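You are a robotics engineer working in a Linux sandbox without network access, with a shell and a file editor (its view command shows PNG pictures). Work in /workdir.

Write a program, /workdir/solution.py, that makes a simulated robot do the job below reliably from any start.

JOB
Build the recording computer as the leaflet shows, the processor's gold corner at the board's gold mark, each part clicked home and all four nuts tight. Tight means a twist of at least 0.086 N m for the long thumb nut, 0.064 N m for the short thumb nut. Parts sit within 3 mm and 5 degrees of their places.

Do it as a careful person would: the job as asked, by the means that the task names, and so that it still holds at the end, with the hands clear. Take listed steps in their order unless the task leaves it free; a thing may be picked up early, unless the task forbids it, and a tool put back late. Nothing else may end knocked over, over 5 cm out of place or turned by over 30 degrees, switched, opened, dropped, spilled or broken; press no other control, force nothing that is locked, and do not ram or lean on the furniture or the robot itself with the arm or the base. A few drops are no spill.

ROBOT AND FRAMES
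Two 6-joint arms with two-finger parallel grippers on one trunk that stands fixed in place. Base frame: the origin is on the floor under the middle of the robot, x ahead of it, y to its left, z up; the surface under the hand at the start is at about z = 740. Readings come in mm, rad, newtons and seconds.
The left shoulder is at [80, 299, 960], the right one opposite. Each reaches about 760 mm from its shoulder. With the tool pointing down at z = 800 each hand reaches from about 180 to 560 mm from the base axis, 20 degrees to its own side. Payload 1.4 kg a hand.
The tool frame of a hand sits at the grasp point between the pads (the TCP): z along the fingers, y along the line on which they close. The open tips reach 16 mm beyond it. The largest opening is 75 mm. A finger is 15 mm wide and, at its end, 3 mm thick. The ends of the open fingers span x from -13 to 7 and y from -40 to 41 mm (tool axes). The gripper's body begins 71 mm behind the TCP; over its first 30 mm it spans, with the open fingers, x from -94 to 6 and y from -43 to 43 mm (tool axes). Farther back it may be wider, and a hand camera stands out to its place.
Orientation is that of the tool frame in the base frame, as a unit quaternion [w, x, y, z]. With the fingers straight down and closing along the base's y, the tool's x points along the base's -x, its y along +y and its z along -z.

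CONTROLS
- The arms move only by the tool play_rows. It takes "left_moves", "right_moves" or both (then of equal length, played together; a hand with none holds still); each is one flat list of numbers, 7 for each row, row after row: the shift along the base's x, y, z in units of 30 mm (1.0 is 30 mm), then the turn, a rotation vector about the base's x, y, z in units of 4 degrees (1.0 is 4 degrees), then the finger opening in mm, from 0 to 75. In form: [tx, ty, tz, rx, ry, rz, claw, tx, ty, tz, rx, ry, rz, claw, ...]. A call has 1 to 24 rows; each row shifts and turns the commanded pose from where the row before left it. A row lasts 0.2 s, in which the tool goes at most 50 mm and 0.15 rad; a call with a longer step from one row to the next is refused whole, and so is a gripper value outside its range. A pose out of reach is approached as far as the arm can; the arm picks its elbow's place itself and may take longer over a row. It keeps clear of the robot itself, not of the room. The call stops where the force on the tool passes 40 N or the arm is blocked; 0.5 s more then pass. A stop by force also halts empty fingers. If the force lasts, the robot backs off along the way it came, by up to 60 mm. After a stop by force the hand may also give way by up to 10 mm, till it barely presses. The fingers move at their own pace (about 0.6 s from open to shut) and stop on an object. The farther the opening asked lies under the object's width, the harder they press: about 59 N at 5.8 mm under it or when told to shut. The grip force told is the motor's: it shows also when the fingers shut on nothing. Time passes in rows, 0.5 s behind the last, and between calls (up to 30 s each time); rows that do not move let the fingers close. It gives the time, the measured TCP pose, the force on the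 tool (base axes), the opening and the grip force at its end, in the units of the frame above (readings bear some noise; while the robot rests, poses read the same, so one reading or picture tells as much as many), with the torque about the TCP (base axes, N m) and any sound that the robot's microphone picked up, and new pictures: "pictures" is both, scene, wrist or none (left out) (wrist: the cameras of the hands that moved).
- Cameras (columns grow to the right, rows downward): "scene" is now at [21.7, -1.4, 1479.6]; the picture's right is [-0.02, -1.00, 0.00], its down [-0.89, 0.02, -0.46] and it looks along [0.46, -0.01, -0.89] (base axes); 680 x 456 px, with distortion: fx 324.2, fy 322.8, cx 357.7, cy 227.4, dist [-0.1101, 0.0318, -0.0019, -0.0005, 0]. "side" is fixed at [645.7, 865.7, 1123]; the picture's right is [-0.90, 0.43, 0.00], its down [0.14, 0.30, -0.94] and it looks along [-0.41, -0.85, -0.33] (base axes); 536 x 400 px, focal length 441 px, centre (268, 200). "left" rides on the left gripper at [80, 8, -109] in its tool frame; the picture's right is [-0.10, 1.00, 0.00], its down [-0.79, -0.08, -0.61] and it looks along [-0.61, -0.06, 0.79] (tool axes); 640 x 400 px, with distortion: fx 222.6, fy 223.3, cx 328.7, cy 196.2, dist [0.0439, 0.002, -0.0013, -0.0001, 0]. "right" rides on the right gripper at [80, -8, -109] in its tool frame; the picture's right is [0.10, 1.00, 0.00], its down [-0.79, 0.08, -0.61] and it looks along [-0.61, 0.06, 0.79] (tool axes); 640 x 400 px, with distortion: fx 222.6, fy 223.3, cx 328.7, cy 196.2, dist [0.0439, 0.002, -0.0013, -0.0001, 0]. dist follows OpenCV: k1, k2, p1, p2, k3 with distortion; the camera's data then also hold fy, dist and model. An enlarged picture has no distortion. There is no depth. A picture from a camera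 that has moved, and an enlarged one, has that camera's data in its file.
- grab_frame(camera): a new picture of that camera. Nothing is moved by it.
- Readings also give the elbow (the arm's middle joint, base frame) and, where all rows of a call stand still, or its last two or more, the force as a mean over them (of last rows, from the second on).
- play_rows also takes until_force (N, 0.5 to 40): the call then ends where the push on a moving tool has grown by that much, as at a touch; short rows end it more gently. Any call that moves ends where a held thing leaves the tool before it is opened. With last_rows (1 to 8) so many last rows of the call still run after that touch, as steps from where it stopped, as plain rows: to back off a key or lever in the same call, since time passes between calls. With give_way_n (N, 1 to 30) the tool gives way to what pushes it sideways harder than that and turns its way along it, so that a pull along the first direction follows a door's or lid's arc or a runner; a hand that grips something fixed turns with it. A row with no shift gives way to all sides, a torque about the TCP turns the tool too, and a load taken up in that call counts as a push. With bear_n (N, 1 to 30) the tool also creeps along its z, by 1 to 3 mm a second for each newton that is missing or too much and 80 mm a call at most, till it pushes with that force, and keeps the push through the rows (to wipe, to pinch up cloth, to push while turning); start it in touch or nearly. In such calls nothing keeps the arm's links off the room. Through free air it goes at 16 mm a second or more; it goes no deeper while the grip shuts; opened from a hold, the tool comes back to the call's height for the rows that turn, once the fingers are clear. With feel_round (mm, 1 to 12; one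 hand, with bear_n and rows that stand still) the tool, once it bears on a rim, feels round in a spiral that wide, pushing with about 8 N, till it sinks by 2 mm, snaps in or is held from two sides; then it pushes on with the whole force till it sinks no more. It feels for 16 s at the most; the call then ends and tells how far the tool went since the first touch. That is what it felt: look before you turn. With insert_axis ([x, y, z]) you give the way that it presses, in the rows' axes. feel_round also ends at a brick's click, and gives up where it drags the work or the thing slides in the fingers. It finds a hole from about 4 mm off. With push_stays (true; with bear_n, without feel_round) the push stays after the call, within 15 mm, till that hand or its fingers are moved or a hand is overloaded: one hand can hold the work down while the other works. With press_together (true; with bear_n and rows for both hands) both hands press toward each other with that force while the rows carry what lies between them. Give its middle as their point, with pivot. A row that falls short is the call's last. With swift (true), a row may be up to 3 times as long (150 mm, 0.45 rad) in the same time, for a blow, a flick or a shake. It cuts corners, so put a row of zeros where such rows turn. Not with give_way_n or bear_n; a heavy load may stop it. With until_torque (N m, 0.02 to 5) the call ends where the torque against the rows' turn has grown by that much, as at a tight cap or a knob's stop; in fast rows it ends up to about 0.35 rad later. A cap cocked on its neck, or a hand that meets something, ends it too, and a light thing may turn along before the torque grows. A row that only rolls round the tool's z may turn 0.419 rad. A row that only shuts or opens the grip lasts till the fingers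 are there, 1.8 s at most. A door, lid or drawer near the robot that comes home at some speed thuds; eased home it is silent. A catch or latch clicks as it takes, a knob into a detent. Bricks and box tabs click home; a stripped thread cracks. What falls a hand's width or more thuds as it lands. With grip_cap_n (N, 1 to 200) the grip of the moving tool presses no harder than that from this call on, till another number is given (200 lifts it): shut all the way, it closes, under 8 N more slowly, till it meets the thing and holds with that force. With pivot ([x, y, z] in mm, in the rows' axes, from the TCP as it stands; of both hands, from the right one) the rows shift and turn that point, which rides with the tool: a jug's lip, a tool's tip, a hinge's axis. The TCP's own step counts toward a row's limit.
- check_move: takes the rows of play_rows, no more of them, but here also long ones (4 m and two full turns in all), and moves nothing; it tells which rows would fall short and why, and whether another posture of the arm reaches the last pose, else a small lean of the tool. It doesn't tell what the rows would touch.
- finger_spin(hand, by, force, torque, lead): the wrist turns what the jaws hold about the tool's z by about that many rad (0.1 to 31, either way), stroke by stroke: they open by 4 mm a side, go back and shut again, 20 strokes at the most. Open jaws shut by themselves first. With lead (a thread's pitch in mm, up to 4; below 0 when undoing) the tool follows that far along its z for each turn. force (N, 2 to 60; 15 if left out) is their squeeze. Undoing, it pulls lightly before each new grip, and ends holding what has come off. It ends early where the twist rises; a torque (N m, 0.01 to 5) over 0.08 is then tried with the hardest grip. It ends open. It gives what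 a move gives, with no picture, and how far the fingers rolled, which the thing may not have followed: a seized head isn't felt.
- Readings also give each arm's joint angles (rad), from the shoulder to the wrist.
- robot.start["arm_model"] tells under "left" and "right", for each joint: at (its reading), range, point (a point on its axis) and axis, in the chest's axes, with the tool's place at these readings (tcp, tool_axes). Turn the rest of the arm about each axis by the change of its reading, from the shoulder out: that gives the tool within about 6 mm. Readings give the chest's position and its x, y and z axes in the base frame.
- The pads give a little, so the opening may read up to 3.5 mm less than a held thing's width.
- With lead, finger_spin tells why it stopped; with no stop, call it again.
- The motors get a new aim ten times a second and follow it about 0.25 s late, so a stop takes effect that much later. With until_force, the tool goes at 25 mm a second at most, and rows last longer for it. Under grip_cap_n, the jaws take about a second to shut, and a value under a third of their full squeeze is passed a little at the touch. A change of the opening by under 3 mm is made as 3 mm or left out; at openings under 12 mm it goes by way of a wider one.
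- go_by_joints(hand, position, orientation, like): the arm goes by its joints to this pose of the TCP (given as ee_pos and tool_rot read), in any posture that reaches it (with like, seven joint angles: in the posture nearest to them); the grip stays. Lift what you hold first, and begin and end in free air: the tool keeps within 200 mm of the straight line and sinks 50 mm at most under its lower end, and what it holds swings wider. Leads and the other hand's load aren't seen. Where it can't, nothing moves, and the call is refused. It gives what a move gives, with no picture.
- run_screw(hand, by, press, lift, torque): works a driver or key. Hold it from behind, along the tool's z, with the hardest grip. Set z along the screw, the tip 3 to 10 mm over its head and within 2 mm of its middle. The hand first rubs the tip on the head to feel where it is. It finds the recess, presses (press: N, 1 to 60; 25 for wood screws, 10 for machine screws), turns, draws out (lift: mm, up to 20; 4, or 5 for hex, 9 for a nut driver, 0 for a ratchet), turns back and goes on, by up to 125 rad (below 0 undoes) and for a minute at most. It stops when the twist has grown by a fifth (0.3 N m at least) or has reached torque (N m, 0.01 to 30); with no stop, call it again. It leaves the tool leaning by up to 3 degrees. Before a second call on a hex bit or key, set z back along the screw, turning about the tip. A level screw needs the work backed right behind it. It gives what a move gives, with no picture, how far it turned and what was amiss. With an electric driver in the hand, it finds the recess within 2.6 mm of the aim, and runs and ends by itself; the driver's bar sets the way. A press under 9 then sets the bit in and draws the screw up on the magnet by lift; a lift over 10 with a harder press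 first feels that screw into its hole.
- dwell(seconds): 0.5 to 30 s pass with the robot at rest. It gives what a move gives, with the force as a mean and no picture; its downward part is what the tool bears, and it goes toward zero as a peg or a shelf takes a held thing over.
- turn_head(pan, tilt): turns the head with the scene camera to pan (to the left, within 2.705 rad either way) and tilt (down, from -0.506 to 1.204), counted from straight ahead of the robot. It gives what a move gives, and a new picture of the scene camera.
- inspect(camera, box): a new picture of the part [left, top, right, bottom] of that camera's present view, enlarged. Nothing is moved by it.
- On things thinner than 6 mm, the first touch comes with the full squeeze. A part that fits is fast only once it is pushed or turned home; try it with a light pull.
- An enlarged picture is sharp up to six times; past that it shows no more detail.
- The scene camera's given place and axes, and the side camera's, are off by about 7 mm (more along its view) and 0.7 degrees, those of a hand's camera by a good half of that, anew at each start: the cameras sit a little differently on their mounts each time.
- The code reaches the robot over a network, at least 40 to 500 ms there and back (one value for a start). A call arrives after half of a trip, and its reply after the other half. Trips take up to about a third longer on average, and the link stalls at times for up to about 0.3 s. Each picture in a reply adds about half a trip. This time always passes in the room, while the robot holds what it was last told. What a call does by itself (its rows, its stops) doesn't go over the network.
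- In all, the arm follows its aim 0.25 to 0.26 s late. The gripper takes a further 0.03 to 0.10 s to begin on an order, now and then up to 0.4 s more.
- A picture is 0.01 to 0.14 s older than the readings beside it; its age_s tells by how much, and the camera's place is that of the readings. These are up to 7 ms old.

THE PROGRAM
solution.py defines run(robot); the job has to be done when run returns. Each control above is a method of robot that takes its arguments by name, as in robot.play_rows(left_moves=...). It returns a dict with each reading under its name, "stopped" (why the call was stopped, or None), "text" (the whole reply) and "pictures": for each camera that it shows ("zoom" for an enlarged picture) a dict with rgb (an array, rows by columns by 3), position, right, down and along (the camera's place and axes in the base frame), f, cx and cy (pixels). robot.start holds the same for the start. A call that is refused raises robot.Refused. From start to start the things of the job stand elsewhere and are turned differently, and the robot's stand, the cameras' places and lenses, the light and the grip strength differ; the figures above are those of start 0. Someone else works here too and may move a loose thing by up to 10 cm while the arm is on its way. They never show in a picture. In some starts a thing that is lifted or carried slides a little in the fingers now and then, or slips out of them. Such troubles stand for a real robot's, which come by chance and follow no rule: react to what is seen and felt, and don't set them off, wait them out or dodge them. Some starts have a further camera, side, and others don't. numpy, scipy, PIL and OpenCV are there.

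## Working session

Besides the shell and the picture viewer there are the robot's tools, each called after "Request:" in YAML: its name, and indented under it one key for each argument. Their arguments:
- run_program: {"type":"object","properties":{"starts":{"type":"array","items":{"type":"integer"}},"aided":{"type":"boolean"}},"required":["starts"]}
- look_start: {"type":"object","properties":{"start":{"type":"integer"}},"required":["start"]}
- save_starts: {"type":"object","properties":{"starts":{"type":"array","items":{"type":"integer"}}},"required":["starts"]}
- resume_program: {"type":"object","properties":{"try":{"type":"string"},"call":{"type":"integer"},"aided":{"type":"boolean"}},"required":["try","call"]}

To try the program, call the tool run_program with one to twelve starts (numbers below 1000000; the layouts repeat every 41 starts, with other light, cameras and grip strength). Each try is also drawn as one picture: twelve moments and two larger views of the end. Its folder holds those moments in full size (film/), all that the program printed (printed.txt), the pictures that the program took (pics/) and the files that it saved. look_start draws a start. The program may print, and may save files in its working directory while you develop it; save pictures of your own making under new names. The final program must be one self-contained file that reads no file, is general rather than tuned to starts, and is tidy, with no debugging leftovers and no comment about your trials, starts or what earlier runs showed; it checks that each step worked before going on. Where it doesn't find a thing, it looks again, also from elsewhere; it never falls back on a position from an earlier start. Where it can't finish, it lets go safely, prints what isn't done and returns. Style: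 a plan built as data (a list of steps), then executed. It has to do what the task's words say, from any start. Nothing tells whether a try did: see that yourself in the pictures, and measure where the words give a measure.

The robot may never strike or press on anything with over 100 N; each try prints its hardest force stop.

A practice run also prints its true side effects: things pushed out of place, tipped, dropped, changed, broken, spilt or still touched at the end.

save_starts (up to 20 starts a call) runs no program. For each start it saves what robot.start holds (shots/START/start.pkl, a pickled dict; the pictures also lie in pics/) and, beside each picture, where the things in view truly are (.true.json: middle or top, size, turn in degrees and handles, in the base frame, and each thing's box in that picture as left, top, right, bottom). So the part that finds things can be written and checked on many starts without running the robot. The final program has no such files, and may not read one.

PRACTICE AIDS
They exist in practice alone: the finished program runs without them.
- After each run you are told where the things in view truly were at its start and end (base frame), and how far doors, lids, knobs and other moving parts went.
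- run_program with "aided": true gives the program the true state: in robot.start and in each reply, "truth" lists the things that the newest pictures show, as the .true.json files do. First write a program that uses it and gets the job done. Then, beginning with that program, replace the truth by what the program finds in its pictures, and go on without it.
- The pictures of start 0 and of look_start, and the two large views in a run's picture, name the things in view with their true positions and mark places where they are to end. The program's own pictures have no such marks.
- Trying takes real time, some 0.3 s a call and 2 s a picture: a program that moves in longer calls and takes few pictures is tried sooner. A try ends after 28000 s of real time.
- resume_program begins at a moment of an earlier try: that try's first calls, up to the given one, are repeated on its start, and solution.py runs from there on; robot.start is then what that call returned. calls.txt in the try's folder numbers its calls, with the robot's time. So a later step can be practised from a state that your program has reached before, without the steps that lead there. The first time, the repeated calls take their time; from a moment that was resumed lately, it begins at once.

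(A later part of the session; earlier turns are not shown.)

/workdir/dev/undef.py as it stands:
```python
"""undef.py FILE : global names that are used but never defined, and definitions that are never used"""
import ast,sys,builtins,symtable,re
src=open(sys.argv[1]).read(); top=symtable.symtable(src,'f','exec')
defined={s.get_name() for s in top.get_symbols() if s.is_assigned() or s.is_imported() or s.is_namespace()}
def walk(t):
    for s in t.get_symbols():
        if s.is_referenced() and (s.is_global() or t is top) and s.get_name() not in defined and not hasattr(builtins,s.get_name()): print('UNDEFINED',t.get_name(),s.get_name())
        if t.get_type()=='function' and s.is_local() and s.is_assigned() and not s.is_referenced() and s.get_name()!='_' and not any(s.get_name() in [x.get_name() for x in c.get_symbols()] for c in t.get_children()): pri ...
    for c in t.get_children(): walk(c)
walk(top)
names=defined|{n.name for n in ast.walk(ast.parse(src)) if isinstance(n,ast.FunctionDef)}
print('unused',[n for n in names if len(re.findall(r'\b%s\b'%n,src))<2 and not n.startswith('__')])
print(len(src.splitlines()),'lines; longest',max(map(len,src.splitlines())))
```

```bash
cd /workdir; python build.py final /tmp/final.py; python dev/undef.py /tmp/final.py; wc /tmp/final.py; diff -r src_043 src -x __pycache__; cat src/i_job.py; cat src/header.txt
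```

```text
unused local line weights
unused local outline weight
unused local outline aside
unused local nut_shape around
unused local leanings middle
unused local leanings wire
unused local leanings sector
unused local grasps body
unused local rigid_slopes arms
unused local edge_field level
unused local likeliest turns
unused local likeliest points
unused local genexpr part
unused local find rare
unused local furniture owners
unused local gravity centres
unused local gravity weights
unused local slopes here
unused local command_for q
unused local command_for plug
unused local survey held
unused local spots rests
unused local spots others
unused local tipped arm
unused local tipped grasp
unused local hand_over place
unused local route lasts
unused local route same
unused local stroke roomy
unused local find_way rng
unused local rock sideways
unused []
2893 lines; longest 139
  2893  18778 149506 /tmp/final.py
diff -r -x __pycache__ src_043/g_planning.py src/g_planning.py
125c125,126
<             cost += 60 * np.maximum(tilt - 0.6, 0) ** 2 * (where == "seat" and self.kind is MEMORY)
---
>             if where == "seat" and self.kind is MEMORY:     # a stick tips unless it is pushed steeply and near its middle
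>                 cost += 60 * np.maximum(tilt - 0.6, 0) ** 2 + 25 * (abs(apply(grasp.pose, 12 * Z)[1]) > 24)
diff -r -x __pycache__ src_043/h_skills.py src/h_skills.py
433c433,436
<         self.let_go(arm, 75, shift(z=stance.lift(step.kind) + 0.4 * HOVER))
---
>         above = shift(z=stance.lift(step.kind) + 0.4 * HOVER) @ arm.pose
>         arm.grip(75)
>         arm.go(above, 4, until_force=8)
>         self.move(arm, above)
from h_skills import *


# ---------------------------------------------------------------- the plan

@dataclass(eq=False)
class Step:
    name: str
    skill: callable
    kind: Kind = None
    seat: np.ndarray = None     # the part's final pose in the frame
    rise: float = 0.0           # mm over its seat at which it first meets something
    clicks: bool = False
    thread: float = 0.0         # mm by which it is screwed down
    places: list = ()           # on the frame, that have to be within easy reach


PLAN = [
    Step("survey the table", Worker.look_round),
    Step("calibrate the hands", Worker.calibrate),
    Step("find the hidden parts", Worker.search),
    Step("seat the processor", Worker.fit, PROCESSOR, shift(0, 50, 30.9), 3.5),
    Step("seat the heat sink", Worker.fit, HEAT_SINK, shift(0, 50, 36.6), 17),
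    *(Step(f"screw on long nut {n}", Worker.tighten, LONG_NUT, shift(x, y, 43.6), 13.7, thread=4.5)
      for n, (x, y) in enumerate(STUDS, 1)),
    Step("bring the frame into easy reach", Worker.draw, HEAT_SINK, places=MEMORY_SLOTS + CARD_PLACES + BAYS),
    Step("click in the fan", Worker.fit, FAN, shift(0, 50, 73), 5, True),
    *(Step(f"click in memory stick {n}", Worker.fit, MEMORY, shift(x, y, 26.5), 6, True)
      for n, (x, y) in enumerate(MEMORY_SLOTS, 1)),
    Step("click in the chip cooler", Worker.fit, CHIP_COOLER, shift(82, -82, 26.4), 5, True),
    Step("bring the cards' slots into easy reach", Worker.draw, HEAT_SINK, places=CARD_PLACES + BAYS),
    Step("click in the graphics card", Worker.fit, GRAPHICS, shift(*POSTS[0], 29.9), 10, True),
    Step("click in the sound card", Worker.fit, SOUND, shift(*POSTS[1], 29.9), 10, True),
    *(Step(f"screw on short nut {n}", Worker.tighten, SHORT_NUT, shift(x, y, 92.8), 9.2, thread=4.2)
      for n, (x, y) in enumerate(POSTS, 1)),
    Step("bring the bays into easy reach", Worker.draw, HEAT_SINK, places=BAYS),
    *(Step(f"click in drive {n}", Worker.fit, DRIVE, shift(x, y, 13), 20, True)
      for n, (x, y) in enumerate(BAYS, 1)),
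]
PARTS = [step.kind for step in PLAN if step.seat is not None]
TRIES = 10
TRIES = 6  # dev


def next_step(worker, left):
    """The next step; of like parts, the one that goes in farthest away, so that the others are not in its way."""
    like = list(itertools.takewhile(lambda step: (step.skill, step.kind) == (left[0].skill, left[0].kind), left))
    return like[0] if len(like) == 1 else max(like, key=lambda step: (worker.bench.frame.pose @ step.seat)[0, 3])


def carry_out(worker, step):
    """Does a step, and tries it again in another way when it goes wrong."""
    worker.spoiled, worker.setbacks, last = [], 0, None
    for _ in range(TRIES):
        if OVERTIME(worker.rig): raise Trouble("out of time")  # dev
        try:
            if last:
                worker.recover(last)
            return step.skill(worker, step)
        except Trouble as trouble:
            LOG("TROUBLE", type(trouble).__name__, trouble)
            # final: print(f"Setback at '{step.name}': {trouble}.")
            last = trouble
    raise last


def withdraw(worker):
    """Puts down what is held and takes the hands clear."""
    for arm in sorted(worker.rig.arms, key=lambda arm: not arm.held):
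        try:
            if arm.held:
                worker.lay_aside(arm)
            worker.park(arm)
        except Trouble as trouble:
            print(f"The {arm.hand} arm stays where it is: {trouble}.")


def run(robot):
    # final: worker, left = Worker(robot, PARTS), list(PLAN)
    worker, left = RESUME(robot, lambda spy: Worker(spy, PARTS), PLAN)  # dev
    try:
        while left:
            if OVERTIME(worker.rig): raise Trouble("out of time")  # dev
            step = next_step(worker, left)
            MARK((worker, [PLAN.index(step) for step in left]), step.name)
            try:  # dev
                carry_out(worker, step)  # dev
            except Trouble as trouble:  # dev
                print("FAILED", step.name, trouble)  # dev
                failed = True  # dev
                LOG("FAILED", step.name)
                withdraw(worker)  # dev
            # final: carry_out(worker, step)
            left.remove(step)
    except Trouble as trouble:
        print(f"Given up: {trouble}. Not done: {', '.join(step.name for step in left)}.")
    withdraw(worker)
    if "failed" in locals(): return  # dev
    if not left:
        print("The computer is built.")
"""Builds the recording computer with two arms.

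The head's camera surveys the table. The hands' cameras find their own poses from the grain of the table and the
board, which corrects the arms' readings, and they find the parts by fitting their shapes to the edges in close-ups.
A planner picks the arm and the grasps for each part. PLAN, at the end, lists the steps in the leaflet's order.
"""
```

```bash
cd /workdir; cat src/g_planning.py; cat dev/t_r.py
```

```text
from f_bench import *

HOVER = 30.0        # mm between a grasp and the pose from which it is approached
CLEAR = 12.0        # mm by which a part has to be lifted to be clear of its rack or pin
ROOMY = 30.0        # mm that a travelling hand keeps from all things
TRUNK_GAP = 4.0
SURROUNDINGS = [(TABLE_TOP, np.eye(4)), TRUNK_BODY]
MEETING_PLACES = np.array([axes(*R.T, place) for place in ((360, 0, 960), (430, 0, 940))
                           for R in Rotation.random(1500, random_state=0).as_matrix()])


# ---------------------------------------------------------------- planning who takes a part how

def opening_for(grasp, gap=4.0):
    return min(75.0, grasp.width + 2 * gap)


def free_spots(bench, thing):
    """Places with room for a thing, well within what surely is table."""
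    grid = np.array(list(itertools.product(np.arange(220, 600, 20), np.arange(-460, 461, 20), [TABLE + 8])))
    free = np.min([(apply(inv(T), grid) @ planes[:, :3].T + planes[:, 3]).max(1)
                   for shape, T in bench.bodies(thing) for planes, _, _ in shape.solids], 0)
    good = bench.on_table(grid, 10)
    good &= free > min(thing.kind.shape.ball()[1] + 18, 0.8 * free[good].max())
    chosen = set()
    for aim in ((330, -330), (330, 330), (260, 0), (300, -150), (300, 150), (420, -250), (420, 250), (430, -400)):
        fault = norm(grid[good, :2] - aim, axis=1) - 2 * np.minimum(free[good], 90)
        chosen |= {tuple(grid[good][fault.argmin(), :2])} if good.any() else set()
    return sorted(chosen)


def viewpoint(bench, point, *but):
    """An arm and a pose from which its camera sees a point, or the things there, from close by; None if there is none."""
    options = [(arm, downward(yaw, tilt, point) @ shift(50, 0, -back), tilt + back / 400) for arm in bench.rig.arms
               for yaw in rad(np.arange(0, 360, 30)) for tilt in (0, 0.35, 0.7) for back in (125, 175)]
    options = [(fault - 3 * min(arm.calibration.room(T), 0.3), arm, T) for arm, T, fault in options if arm.calibration.room(T) > 0.08]
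    obstacles, screens = bench.bodies() + SURROUNDINGS, [TRUNK_BODY] + (bench.bodies(*but) if but else [])
    return next(((arm, T) for _, arm, T in sorted(options, key=lambda option: option[0])
                 if clearance(arm.bodies(T, 75), obstacles, 25) > 20
                 and not hidden(screens, (T @ arm.mount)[:3, 3], np.array([point if but else point - 25 * X]))[0]), None)


@dataclass(eq=False)
class Stance:
    """An arm with a grasp on a part that is in some place."""
    arm: Arm
    grasp: Grasp
    place: np.ndarray           # the part's pose
    likeness: np.ndarray        # the turn of the part in which the grasp is meant
    cost: float = 0.0
    in_air: bool = False
    lean: float = 0.0           # rad by which the tool leans across the part, until that is drawn out of its rack
    slant: float = 0.0          # by how much the way up bends away from the trunk, once the part is clear of its rest

    @property
    def square(self):
        """The tool's pose without the lean."""
        return self.place @ self.likeness @ self.grasp.pose

    @property
    def tool(self):
        return self.square @ about((0, 0, 12), turn(X * self.lean)) if self.lean else self.square

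    @property
    def way(self):
        """The direction from which the tool comes and in which it goes."""
        return -self.tool[:3, 2] if self.in_air else Z

    def away(self, mm):
        return shift(*mm * self.way + self.slant * max(mm - CLEAR, 0) * X)

    def trunk_gap(self, top):
        return min(self.arm.trunk_gap(self.away(mm) @ self.tool) for mm in (0, CLEAR, 2 * CLEAR, top))

    def lift(self, kind):
        return min(lift_for(self.tool, (kind.shape, self.place), self.way), HOVER if self.in_air else 3 * HOVER)


class Planner:
    """Finds stances that bring a part to its seat: take, put, and in between set down and take again, or hand over."""

    def __init__(self, bench, thing, seat, rise, spoiled=(), least=1.0):
        self.bench = bench
        self.thing = thing
        self.kind = thing.kind
        self.rise = rise
        self.spoiled = spoiled
        self.least = least          # the gap (mm) that the fingers have to keep
        self.obstacles = SURROUNDINGS + [other.body for other in bench.things if self.heeds(other)]
        self.holds = list(itertools.product(bench.rig.arms, self.kind.grasps))
        self.places = {"start": thing.pose[None], "seat": seat[None], "air": MEETING_PLACES, "table": self.spots()}
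        self.costs = functools.cache(self.costs)
        self.checked = functools.cache(self.checked)
        self.tipped = functools.cache(self.tipped)
        self.link = functools.cache(self.link)

    def heeds(self, other):
        """Whether a thing is an obstacle: the pin that the part is on is none, nor at a pinch a rack that was only guessed."""
        pinned = other.kind is PIN_BOARD and clearance([self.thing.body], [other.body], 0) < -4
        guessed = other.kind.shape in FLOORS[1:] and 0 < other.score < SEEN
        return other is not self.thing and not pinned and not (guessed and self.least < 0)

    def spots(self):
        """Poses in which the part may be set down."""
        rests = [rest for rest in self.kind.rests if rest.height == 0 and self.kind not in (MEMORY, DRIVE)
                 and (self.kind.folds == 0 or rest.down[2] < -0.99 or self.kind in (GRAPHICS, SOUND) and not rest.rare)]
        poses = [shift(*spot) @ self.kind.resting(rest, yaw) for spot in free_spots(self.bench, self.thing) for rest in rests
                 for yaw in rad(np.arange(0, 360 / ((self.kind.folds or 360) if abs(rest.down[2]) > 0.99 else 1), 30))]
        others = self.obstacles[len(SURROUNDINGS):]
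        return np.array([T for T in poses if clearance([(self.kind.shape, T)], others, 12) > 10]).reshape(-1, 4, 4)

    def costs(self, hold, where):
        """What a hold costs in each place and likeness, going by reach and tilt alone."""
        arm, grasp = hold
        tools = self.places[where][:, None] @ (self.kind.likenesses[:1 if where == "air" else None] @ grasp.pose)
        room = arm.calibration.room(tools)
        if where == "air":
            room = np.minimum(room, arm.calibration.room(tools @ shift(z=-1.5 * HOVER)))
            cost = 3 * np.maximum(0.5 - room, 0) + np.maximum(tools[..., 2, 2], 0)
        else:
            room = np.minimum(room, arm.calibration.room(shift(z=HOVER + self.rise * (where == "seat")) @ tools) + 0.02)
            tilt = np.arccos(np.clip(-tools[..., 2, 2], -1, 1))
            cost = 5 * np.maximum(0.2 - room, 0) + (0.7 if where != "seat" else 2.0 if self.kind.folds else 5.0) * tilt ** 2
            cost += 3 * abs(tools[..., 2, 1]) * (self.kind.folds == 0)
            if where == "seat" and self.kind is MEMORY:     # a stick tips unless it is pushed steeply and near its middle
                cost += 60 * np.maximum(tilt - 0.6, 0) ** 2 + 25 * (abs(apply(grasp.pose, 12 * Z)[1]) > 24)
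            low = (tools[..., 2, :3] @ np.vstack(PALM.corners).T).min(-1) + tools[..., 2, 3]
            room = np.where((tilt > 1.6) | (low < TABLE + 6), 0, room)
        return np.where(room > 0.04, cost, np.inf)

    def tightness(self, stance, rise=0.0, grace=0.0):
        """What the tight spots of a stance cost; infinite if the hand would keep less than the least gap."""
        gap, least, top = np.inf, self.least - grace, max(HOVER + rise, stance.lift(self.kind) + 0.4 * HOVER)
        trunk = stance.trunk_gap(top)
        if trunk < TRUNK_GAP + 1.2 * (least - 1) or stance.arm.calibration.room(stance.away(top) @ stance.tool) < 0.01 - grace / 50:
            return np.inf
        if rise:
            gap = clearance(finger_bodies(stance.tool, stance.grasp.width), self.obstacles, 5) + 0.5
        for mm in (0, 0.5 * HOVER, top):
            bodies = stance.arm.bodies(stance.away(mm) @ stance.tool, opening_for(stance.grasp, 3))
            gap = min(gap, clearance(bodies[:2], self.obstacles, 5) + (0.8 if mm == 0 else 0))
            gap = min(gap, (clearance(bodies[2:], self.obstacles, 10) - 1.5) / 1.7) if gap >= least else gap
            if gap < least or stance.in_air and clearance(bodies + [(self.kind.shape, stance.place)], self.obstacles, 30) < 30:
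                return np.inf
        return 1.5 / max(gap, 1) - 0.3 + 2 * max(1 - gap, 0) + (3 if rise else 0.7) * (1 - trunk / 30) ** 2

    def opening(self, stance):
        """The opening that leaves the fingers about as much room inside as outside."""
        gaps = {gap: clearance(finger_bodies(stance.tool, opening_for(stance.grasp, gap)), self.obstacles, 6) for gap in (7, 5.5, 4)}
        return opening_for(stance.grasp, next(gap for gap in gaps if gaps[gap] > min(gap - 2, gaps[4] - 0.3)))

    def blindness(self, stance):
        """What it costs that other things hide the part from the hand's camera."""
        wire = self.kind.shape.wire
        points = apply(stance.place, wire[np.linspace(0, len(wire) - 1, 60).astype(int)])
        points = points[points[:, 2] >= np.median(points[:, 2]) - 1]
        eye = (stance.away(0.7 * HOVER) @ stance.tool @ stance.arm.mount)[:3, 3]
        return 12 * max(hidden(self.obstacles[1:], eye, points).mean() - 0.3, 0) ** 2 / 0.49

    def checked(self, hold, where, place, likeness):
        """The stance with all its costs, or None if it would touch something."""
        stance = Stance(*hold, self.places[where][place], self.kind.likenesses[likeness], in_air=where == "air")
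        if where == "start" and self.kind is SOUND and self.thing.rest is SOUND.rests[0] and apply(hold[1].pose, 16 * Z)[2] > 51:
            while abs(stance.lean) < 0.2 and stance.arm.trunk_gap(stance.tool) < TRUNK_GAP + 2:
                stance.lean += 0.08 * np.sign(stance.square[0, 1])
        if where == "start" and stance.trunk_gap(1.4 * HOVER) < 20:
            stance.slant = 0.8
        stance.cost = self.costs(hold, where)[place, likeness] + self.tightness(stance, self.rise * (where == "seat"))
        stance.cost += 15 * abs(stance.lean)
        stance.cost += self.blindness(stance) if where in ("start", "table") and stance.cost < np.inf else 0
        stance.cost += 3 * sum(arm is stance.arm and max(apart(T, stance.tool)) < 12 for arm, T in self.spoiled) ** 2
        return stance if stance.cost < np.inf else None

    def ends(self, where, holds):
        """The best stance of each hold at the start or the seat, cheapest first."""
        best = []
        for hold in holds:
            costs, stances = self.costs(hold, where)[0], []
            for likeness in np.argsort(costs)[:np.isfinite(costs).sum()]:
                if all(stance.cost > costs[likeness] + 0.1 for stance in stances):
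                    stances += filter(None, [self.checked(hold, where, 0, likeness)])
            best += sorted(stances, key=lambda stance: stance.cost)[:1]
        return sorted(best, key=lambda stance: stance.cost + stance.grasp.cost)

    def set_down(self, giver, taker):
        """Stances in which one hold sets the part down and another takes it."""
        costs = [self.costs(hold, "table") for hold in (giver, taker)]
        total = costs[0].min(1, initial=np.inf) + costs[1].min(1, initial=np.inf)
        for place in np.argsort(total)[:min(8, np.isfinite(total).sum())]:
            pair = [next(filter(None, (self.checked(hold, "table", place, likeness)
                                       for likeness in np.argsort(cost[place])[:4] if cost[place, likeness] < np.inf)), None)
                    for hold, cost in zip((giver, taker), costs)]
            if all(pair):
                return 2.0 + pair[0].cost + pair[1].cost, pair

    def tipped(self, hold):
        """A short nut may be let go tipped a little, and falls into its rest; so a hold may pass for these."""
        arm, grasp = hold
        turns = [about((0, 0, 12), turn(Y * rad(angle))) for angle in (-15, 15) if self.kind is SHORT_NUT]
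        return [(arm, replace(grasp, pose=grasp.pose @ T)) for T in turns]

    def hand_over(self, giver, taker):
        """Stances in which one hand passes the part to the other."""
        options = []
        for likeness in self.kind.likenesses[::1 if self.kind.folds else 3]:
            hold = taker[0], Grasp(likeness @ taker[1].pose, taker[1].width, 0)
            hands = [hand_bodies(grasp.pose, opening_for(grasp, 6)) for _, grasp in (giver, hold)]
            gap = clearance([hands[0][2]], hands[1], 32) / 4
            gap = min(gap, clearance([hands[1][2]], hands[0][:2], 32) / 4) if gap > 3 else gap
            gap = min(gap, clearance(hands[0][:2], hands[1][:2], 8)) if gap > 3 else gap
            if gap > 3:
                total = (self.costs(giver, "air") + self.costs(hold, "air"))[:, 0]
                for place in np.argsort(total)[:min(3, np.isfinite(total).sum())]:
                    pair = [self.checked(one, "air", place, 0) for one in (giver, hold)]
                    if all(pair) and clearance(*(s.arm.bodies(s.tool, 20)[2:] for s in pair), 20) > 12:
                        pair[1] = Stance(*taker, pair[1].place, likeness, pair[1].cost, True)
                        options.append((2.5 + 8 / gap + pair[0].cost + pair[1].cost, pair))
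                        break
        return min(options, key=lambda option: option[0], default=None)

    def link(self, giver, taker):
        """The cheapest way, and its cost, for the part to pass from one hold to another."""
        options = [self.set_down(giver, taker)]
        options += [] if options[0] else [self.set_down(hold, taker) for hold in self.tipped(giver)]
        options += [self.hand_over(giver, taker)] if giver[0] is not taker[0] and self.kind is not SHORT_NUT else []
        return min(filter(None, options), key=lambda option: option[0], default=None)

    def route(self, holder=None):
        """The cost and the stances, in pairs for taking the part and for putting it; no stances if there is no way."""
        if holder:
            hold = holder, Grasp(inv(holder.hold), holder.grasped[2] + 1, 0)
            firsts, lasts = [Stance(*hold, self.thing.pose, np.eye(4))], self.ends("seat", self.holds + [hold])
        else:
            firsts, lasts = self.ends("start", self.holds), self.ends("seat", self.holds)
        pairs = [(a.cost + a.grasp.cost + b.cost + 2 * b.grasp.cost, a, b) for a in firsts for b in lasts]
        pairs.sort(key=lambda entry: entry[0])
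        cost, best = min(((cost, [a, b]) for cost, a, b in pairs if (a.arm, a.grasp) == (b.arm, b.grasp)),
                         key=lambda entry: entry[0], default=(np.inf, None))
        for count, (ends, a, b) in enumerate(pairs):
            if ends + 2.5 > cost or count > (300 if best else 1500):
                break
            link = self.link((a.arm, a.grasp), (b.arm, b.grasp))
            if link and ends + link[0] < cost:
                cost, best = ends + link[0], [a, *link[1], b]
        order = np.random.default_rng(0).random(len(self.holds)) + [grasp.cost for _, grasp in self.holds]
        groups = [[entry for entry in pairs if (entry[1].arm is entry[2].arm) == same][:48:12] for same in (True, False)]
        for count, (k, (ends, a, b)) in enumerate(itertools.product(np.argsort(order), groups[0] + groups[1])):
            if best and count > 2500:
                break
            one = ends + 7 < cost and self.link((a.arm, a.grasp), self.holds[k])
            two = one and ends + one[0] + 3 < cost and self.link(self.holds[k], (b.arm, b.grasp))
            if two and ends + one[0] + two[0] < cost:
                cost, best = ends + one[0] + two[0], [a, *one[1], *two[1], b]
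        return cost, best

    def stroke(self):
        """The stance from which a seated nut is best turned clockwise, and through what angle; None if there is none."""
        def longest(good):
            runs = [next(n for n in range(15) if n == 14 or not good((first - n) % 24)) for first in range(24)]
            return max(runs), int(np.argmax(runs))

        def roomy(hold):
            return hold[0].calibration.room(self.places["seat"] @ self.kind.likenesses @ hold[1].pose) > 0.1

        def worth(hold, run):
            return run - 3 * self.costs(hold, "seat")[0].min() - 10 * hold[1].cost - 5 * any(
                arm is hold[0] for arm, _ in self.spoiled)

        free = {hold: roomy(hold) & np.isfinite(self.costs(hold, "seat")[0]) for hold in self.holds}
        bounds = {hold: longest(lambda k: free[hold][k])[0] for hold in self.holds}
        best = -np.inf, None
        for hold in sorted((hold for hold in bounds if bounds[hold] > 2), key=lambda hold: -worth(hold, bounds[hold])):
            if worth(hold, bounds[hold]) > best[0]:
                run, first = longest(lambda k: free[hold][k] and self.checked(hold, "seat", 0, k))
                if run > 2 and worth(hold, run) > best[0]:
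                    best = worth(hold, run), (self.checked(hold, "seat", 0, first), rad(15) * (run - 1))
        return best[1]


# ---------------------------------------------------------------- planning the way of an arm

def find_way(arm, target, obstacles):
    """Joint angles along a way to the target that keeps more clear of all things the farther it is from its ends."""
    calibration, rng = arm.calibration, np.random.default_rng(0)
    first, last = calibration.q, calibration.joints(target)

    @functools.cache
    def place_and_gap(*q):
        T = calibration.true_pose(q=np.array(q))
        movers = arm.bodies(T) + ([(arm.held.kind.shape, T @ arm.hold)] if arm.held else [])
        gap = min(clearance(movers, obstacles + [TRUNK_BODY], ROOMY), 0.4 * clearance(movers, SURROUNDINGS[:1], ROOMY / 0.4))
        reckoned = clearance(hand_bodies(tool_pose(arm.side, np.array(q)), 75), [TRUNK_BODY], ROOMY / 2)
        return T[:3, 3], min(gap, 2 * reckoned, 3 * fold(arm.side, np.array(q), T))

    def clear(q, roomy, rate):
        place, gap = place_and_gap(*q)
        ends = [place_and_gap(*end) for end in (first, last)]
        return gap >= min(roomy, *(min(0.7 * room, room) - 0.5 + rate * norm((place - end) * (1, 1, 0.15)) for end, room in ends))

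    def stretch(a, b):
        count = max(1, math.ceil((abs(b - a) @ (450, 450, 350, 250, 200, 120)) / 45))
        return [a + (b - a) * k / count for k in range(1, count + 1)]

    def slowed(way):
        """The way with more steps where it is narrow."""
        counts = [1 + int(min(place_and_gap(*a)[1], place_and_gap(*b)[1]) < 16) for a, b in zip(way, way[1:])]
        return [a + (b - a) * (k + 1) / count for a, b, count in zip(way, way[1:], counts) for k in range(count)]

    backed = [T for end in (arm.pose, target) for mm in (40, 90, 150) for T in (shift(z=mm) @ end, end @ shift(z=-mm))]
    backed = [calibration.joints(T) for T in backed if calibration.room(T) > 0.02]
    for width, *need in ((0, ROOMY, 0.2), (0.2, ROOMY, 0.2), (0, 20, 0.1), (0.35, 20, 0.1), (0.2, 12, 0.05), (0.5, 12, 0.05), (0.3, 8, 0)):
        candidates = backed + [first + (last - first) * rng.random() + width * (rng.normal(size=6) - (0, 1, 0, 0, 0, 0))
                               for _ in range(30 if width else 0)]
        nodes = [first, last] + [q for q in candidates if room_of(q) > 0.02 and tool_pose(arm.side, q)[0, 3] > 150 and clear(q, *need)]
        lengths = norm((np.array(nodes)[:, None] - nodes) * (3, 3, 2, 1, 1, 0.5), axis=2) + 0.2
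        for _ in range(100):
            total, after = dijkstra(lengths, indices=1, return_predecessors=True)
            if np.isinf(total[0]):
                break
            chain = [0]
            while chain[-1] != 1:
                chain.append(after[chain[-1]])
            legs = list(zip(chain, chain[1:]))
            blocked = next(((a, b) for a, b in legs if not all(clear(q, *need) for q in stretch(nodes[a], nodes[b])[:-1])), None)
            if not blocked:
                return slowed([first] + [q for a, b in legs for q in stretch(nodes[a], nodes[b])])
            lengths[blocked] = lengths[blocked[::-1]] = np.inf
    raise Trouble(f"there is no clear way for the {arm.hand} arm")
"""t_r.py RUN START CALL [DX] [kind:N] : route for the step at a checkpoint; env AT=x,y,z,rest puts the first loose part of the kind there"""
from ck import *
from t_plan import desc,tilt
import g_planning
def setup(run,s,c,dx=0,name=None):
    w,step=ck(run,int(s),int(c)); b=w.bench
    b.things=[t for t in b.things if t is b.frame or t.seat is not None or t.kind is BRINK or t.kind is LEAFLET or clearance([t.body],[(FRAME_BULK,b.frame.pose)],0)>-5 or t in [a.held for a in w.rig.arms]]
    if dx: b.move_frame(shift(float(dx))@b.frame.pose)
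    if name: step=next(p for p in PLAN if name in p.name)
    if 'AT' in os.environ:
        x,y,r,yaw=eval(os.environ['AT']); b.things=[t for t in b.things if t.kind is not step.kind or t.seat is not None]
        b.things.append(Thing(step.kind,shift(x,y)@step.kind.resting(step.kind.rests[r],rad(yaw)),step.kind.rests[r]))
    return w,step
def why(p,where,n=10):
    b=p.bench; kind=p.kind; names={id(x.kind.shape):x.kind.name for x in b.things}; names[id(TRUNK)]='trunk'; names[id(TABLE_TOP)]='table'; rows=[]
    for hold in p.holds:
        c=p.costs(hold,where)[0]
        for k in np.flatnonzero(np.isfinite(c)):
            s=Stance(*hold,p.places[where][0],kind.likenesses[k],slant=.8*(where=='start')); B=s.arm.bodies(s.tool,opening_for(s.grasp,3))
            g=min((clearance([m],[o],12),['f','f','palm','wrist','fore'][i],names[id(o[0])]) for i,m in enumerate(B) for o in p.obstacles)
            rows.append((-min(g[0],s.trunk_gap(42)),s.arm.hand[0],tilt(s),'yaw %.0f'%np.degrees(np.arctan2(-s.tool[0,1],s.tool[1,1])),'room %.2f'%s.arm.calibration.room(s.tool),'top %.2f'%s.arm.calibration.room(s.away(42)@s.tool),'gap %.1f %s-%s'%g,'trunk %.0f'%s.trunk_gap(42),apply(s.grasp.pose,[.7,0,12]).round(),'c%.1f t%.1f b%.1f'%(c[k],p.tightness(s),p.blindness(s))))
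    for r in sorted(rows,key=lambda r:r[0])[:n]: print('  ',*r[1:])
    print(len(rows))
if __name__=='__main__':
    w,step=setup(*sys.argv[1:]); b=w.bench
    for t in [t for t in b.things if t.kind is step.kind and t.seat is None]:
      for least in (1,-2):
        t0=time.time(); p=Planner(b,t,b.frame.pose@step.seat,step.rise,least=least); cost,r=p.route()
        print(t.middle,'least',least,desc(r),'%.1f'%cost,r and [round(s.cost,1) for s in r],len(p.ends('start',p.holds)),len(p.ends('seat',p.holds)),'%.0fs'%(time.time()-t0))
        if least==1 and 'WHY' in os.environ: why(p,os.environ['WHY'],int(os.environ.get('NW',10)))
        if r: break
```

```bash
cd /workdir/dev; (timeout 300 python t_r.py 043 136 488 > /tmp/a2.txt 2>&1); cat /tmp/a1.txt /tmp/a2.txt; ps aux | grep t_r | head
```

```text
===== click in memory stick 3 @642/972 cpu135
[602.95 305.48 765.98] least 1 L60 La56 Ra57 R45 11.4 [np.float64(2.6), np.float64(0.0), np.float64(0.0), np.float64(3.3)] 43 40 50s
[575.05 249.61 765.84] least 1 L30 La43 Ra61 R60 22.3 [np.float64(2.2), np.float64(0.0), np.float64(0.0), np.float64(14.2)] 40 40 42s
[588.81 277.23 765.94] least 1 L30 La43 Ra61 R60 22.0 [np.float64(1.9), np.float64(0.0), np.float64(0.0), np.float64(14.2)] 43 40 38s
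[620.2  337.06 765.85] least 1 L60 La56 Ra57 R45 10.7 [np.float64(1.9), np.float64(0.0), np.float64(0.0), np.float64(3.3)] 37 40 35s
===== click in memory stick 4 @488/899 cpu159
[492.21 338.26 765.72] least 1 L45 L45 7.2 [np.float64(2.7), np.float64(3.3)] 55 92 7s
[492.88 303.71 765.71] least 1 L30 La75 Ra41 Ra68 La76 L45 12.2 [np.float64(1.9), np.float64(0.0), np.float64(0.0), np.float64(0.0), np.float64(0.0), np.float64(3.3)] 52 92 24s
[493.63 271.71 765.71] least 1 L30 La75 Ra41 Ra68 La76 L45 12.2 [np.float64(1.9), np.float64(0.0), np.float64(0.0), np.float64(0.0), np.float64(0.0), np.float64(3.3)] 52 92 23s
[494.27 239.69 765.74] least 1 L45 L45 7.2 [np.float64(2.8), np.float64(3.3)] 57 92 7s
agent    18132  0.0  0.0   7696  3260 ?        S    06:52   0:00 timeout 560 python t_r.py 043 141 1009
agent    18140  0.0  0.0   4320  2644 ?        S    06:52   0:00 grep t_r
```

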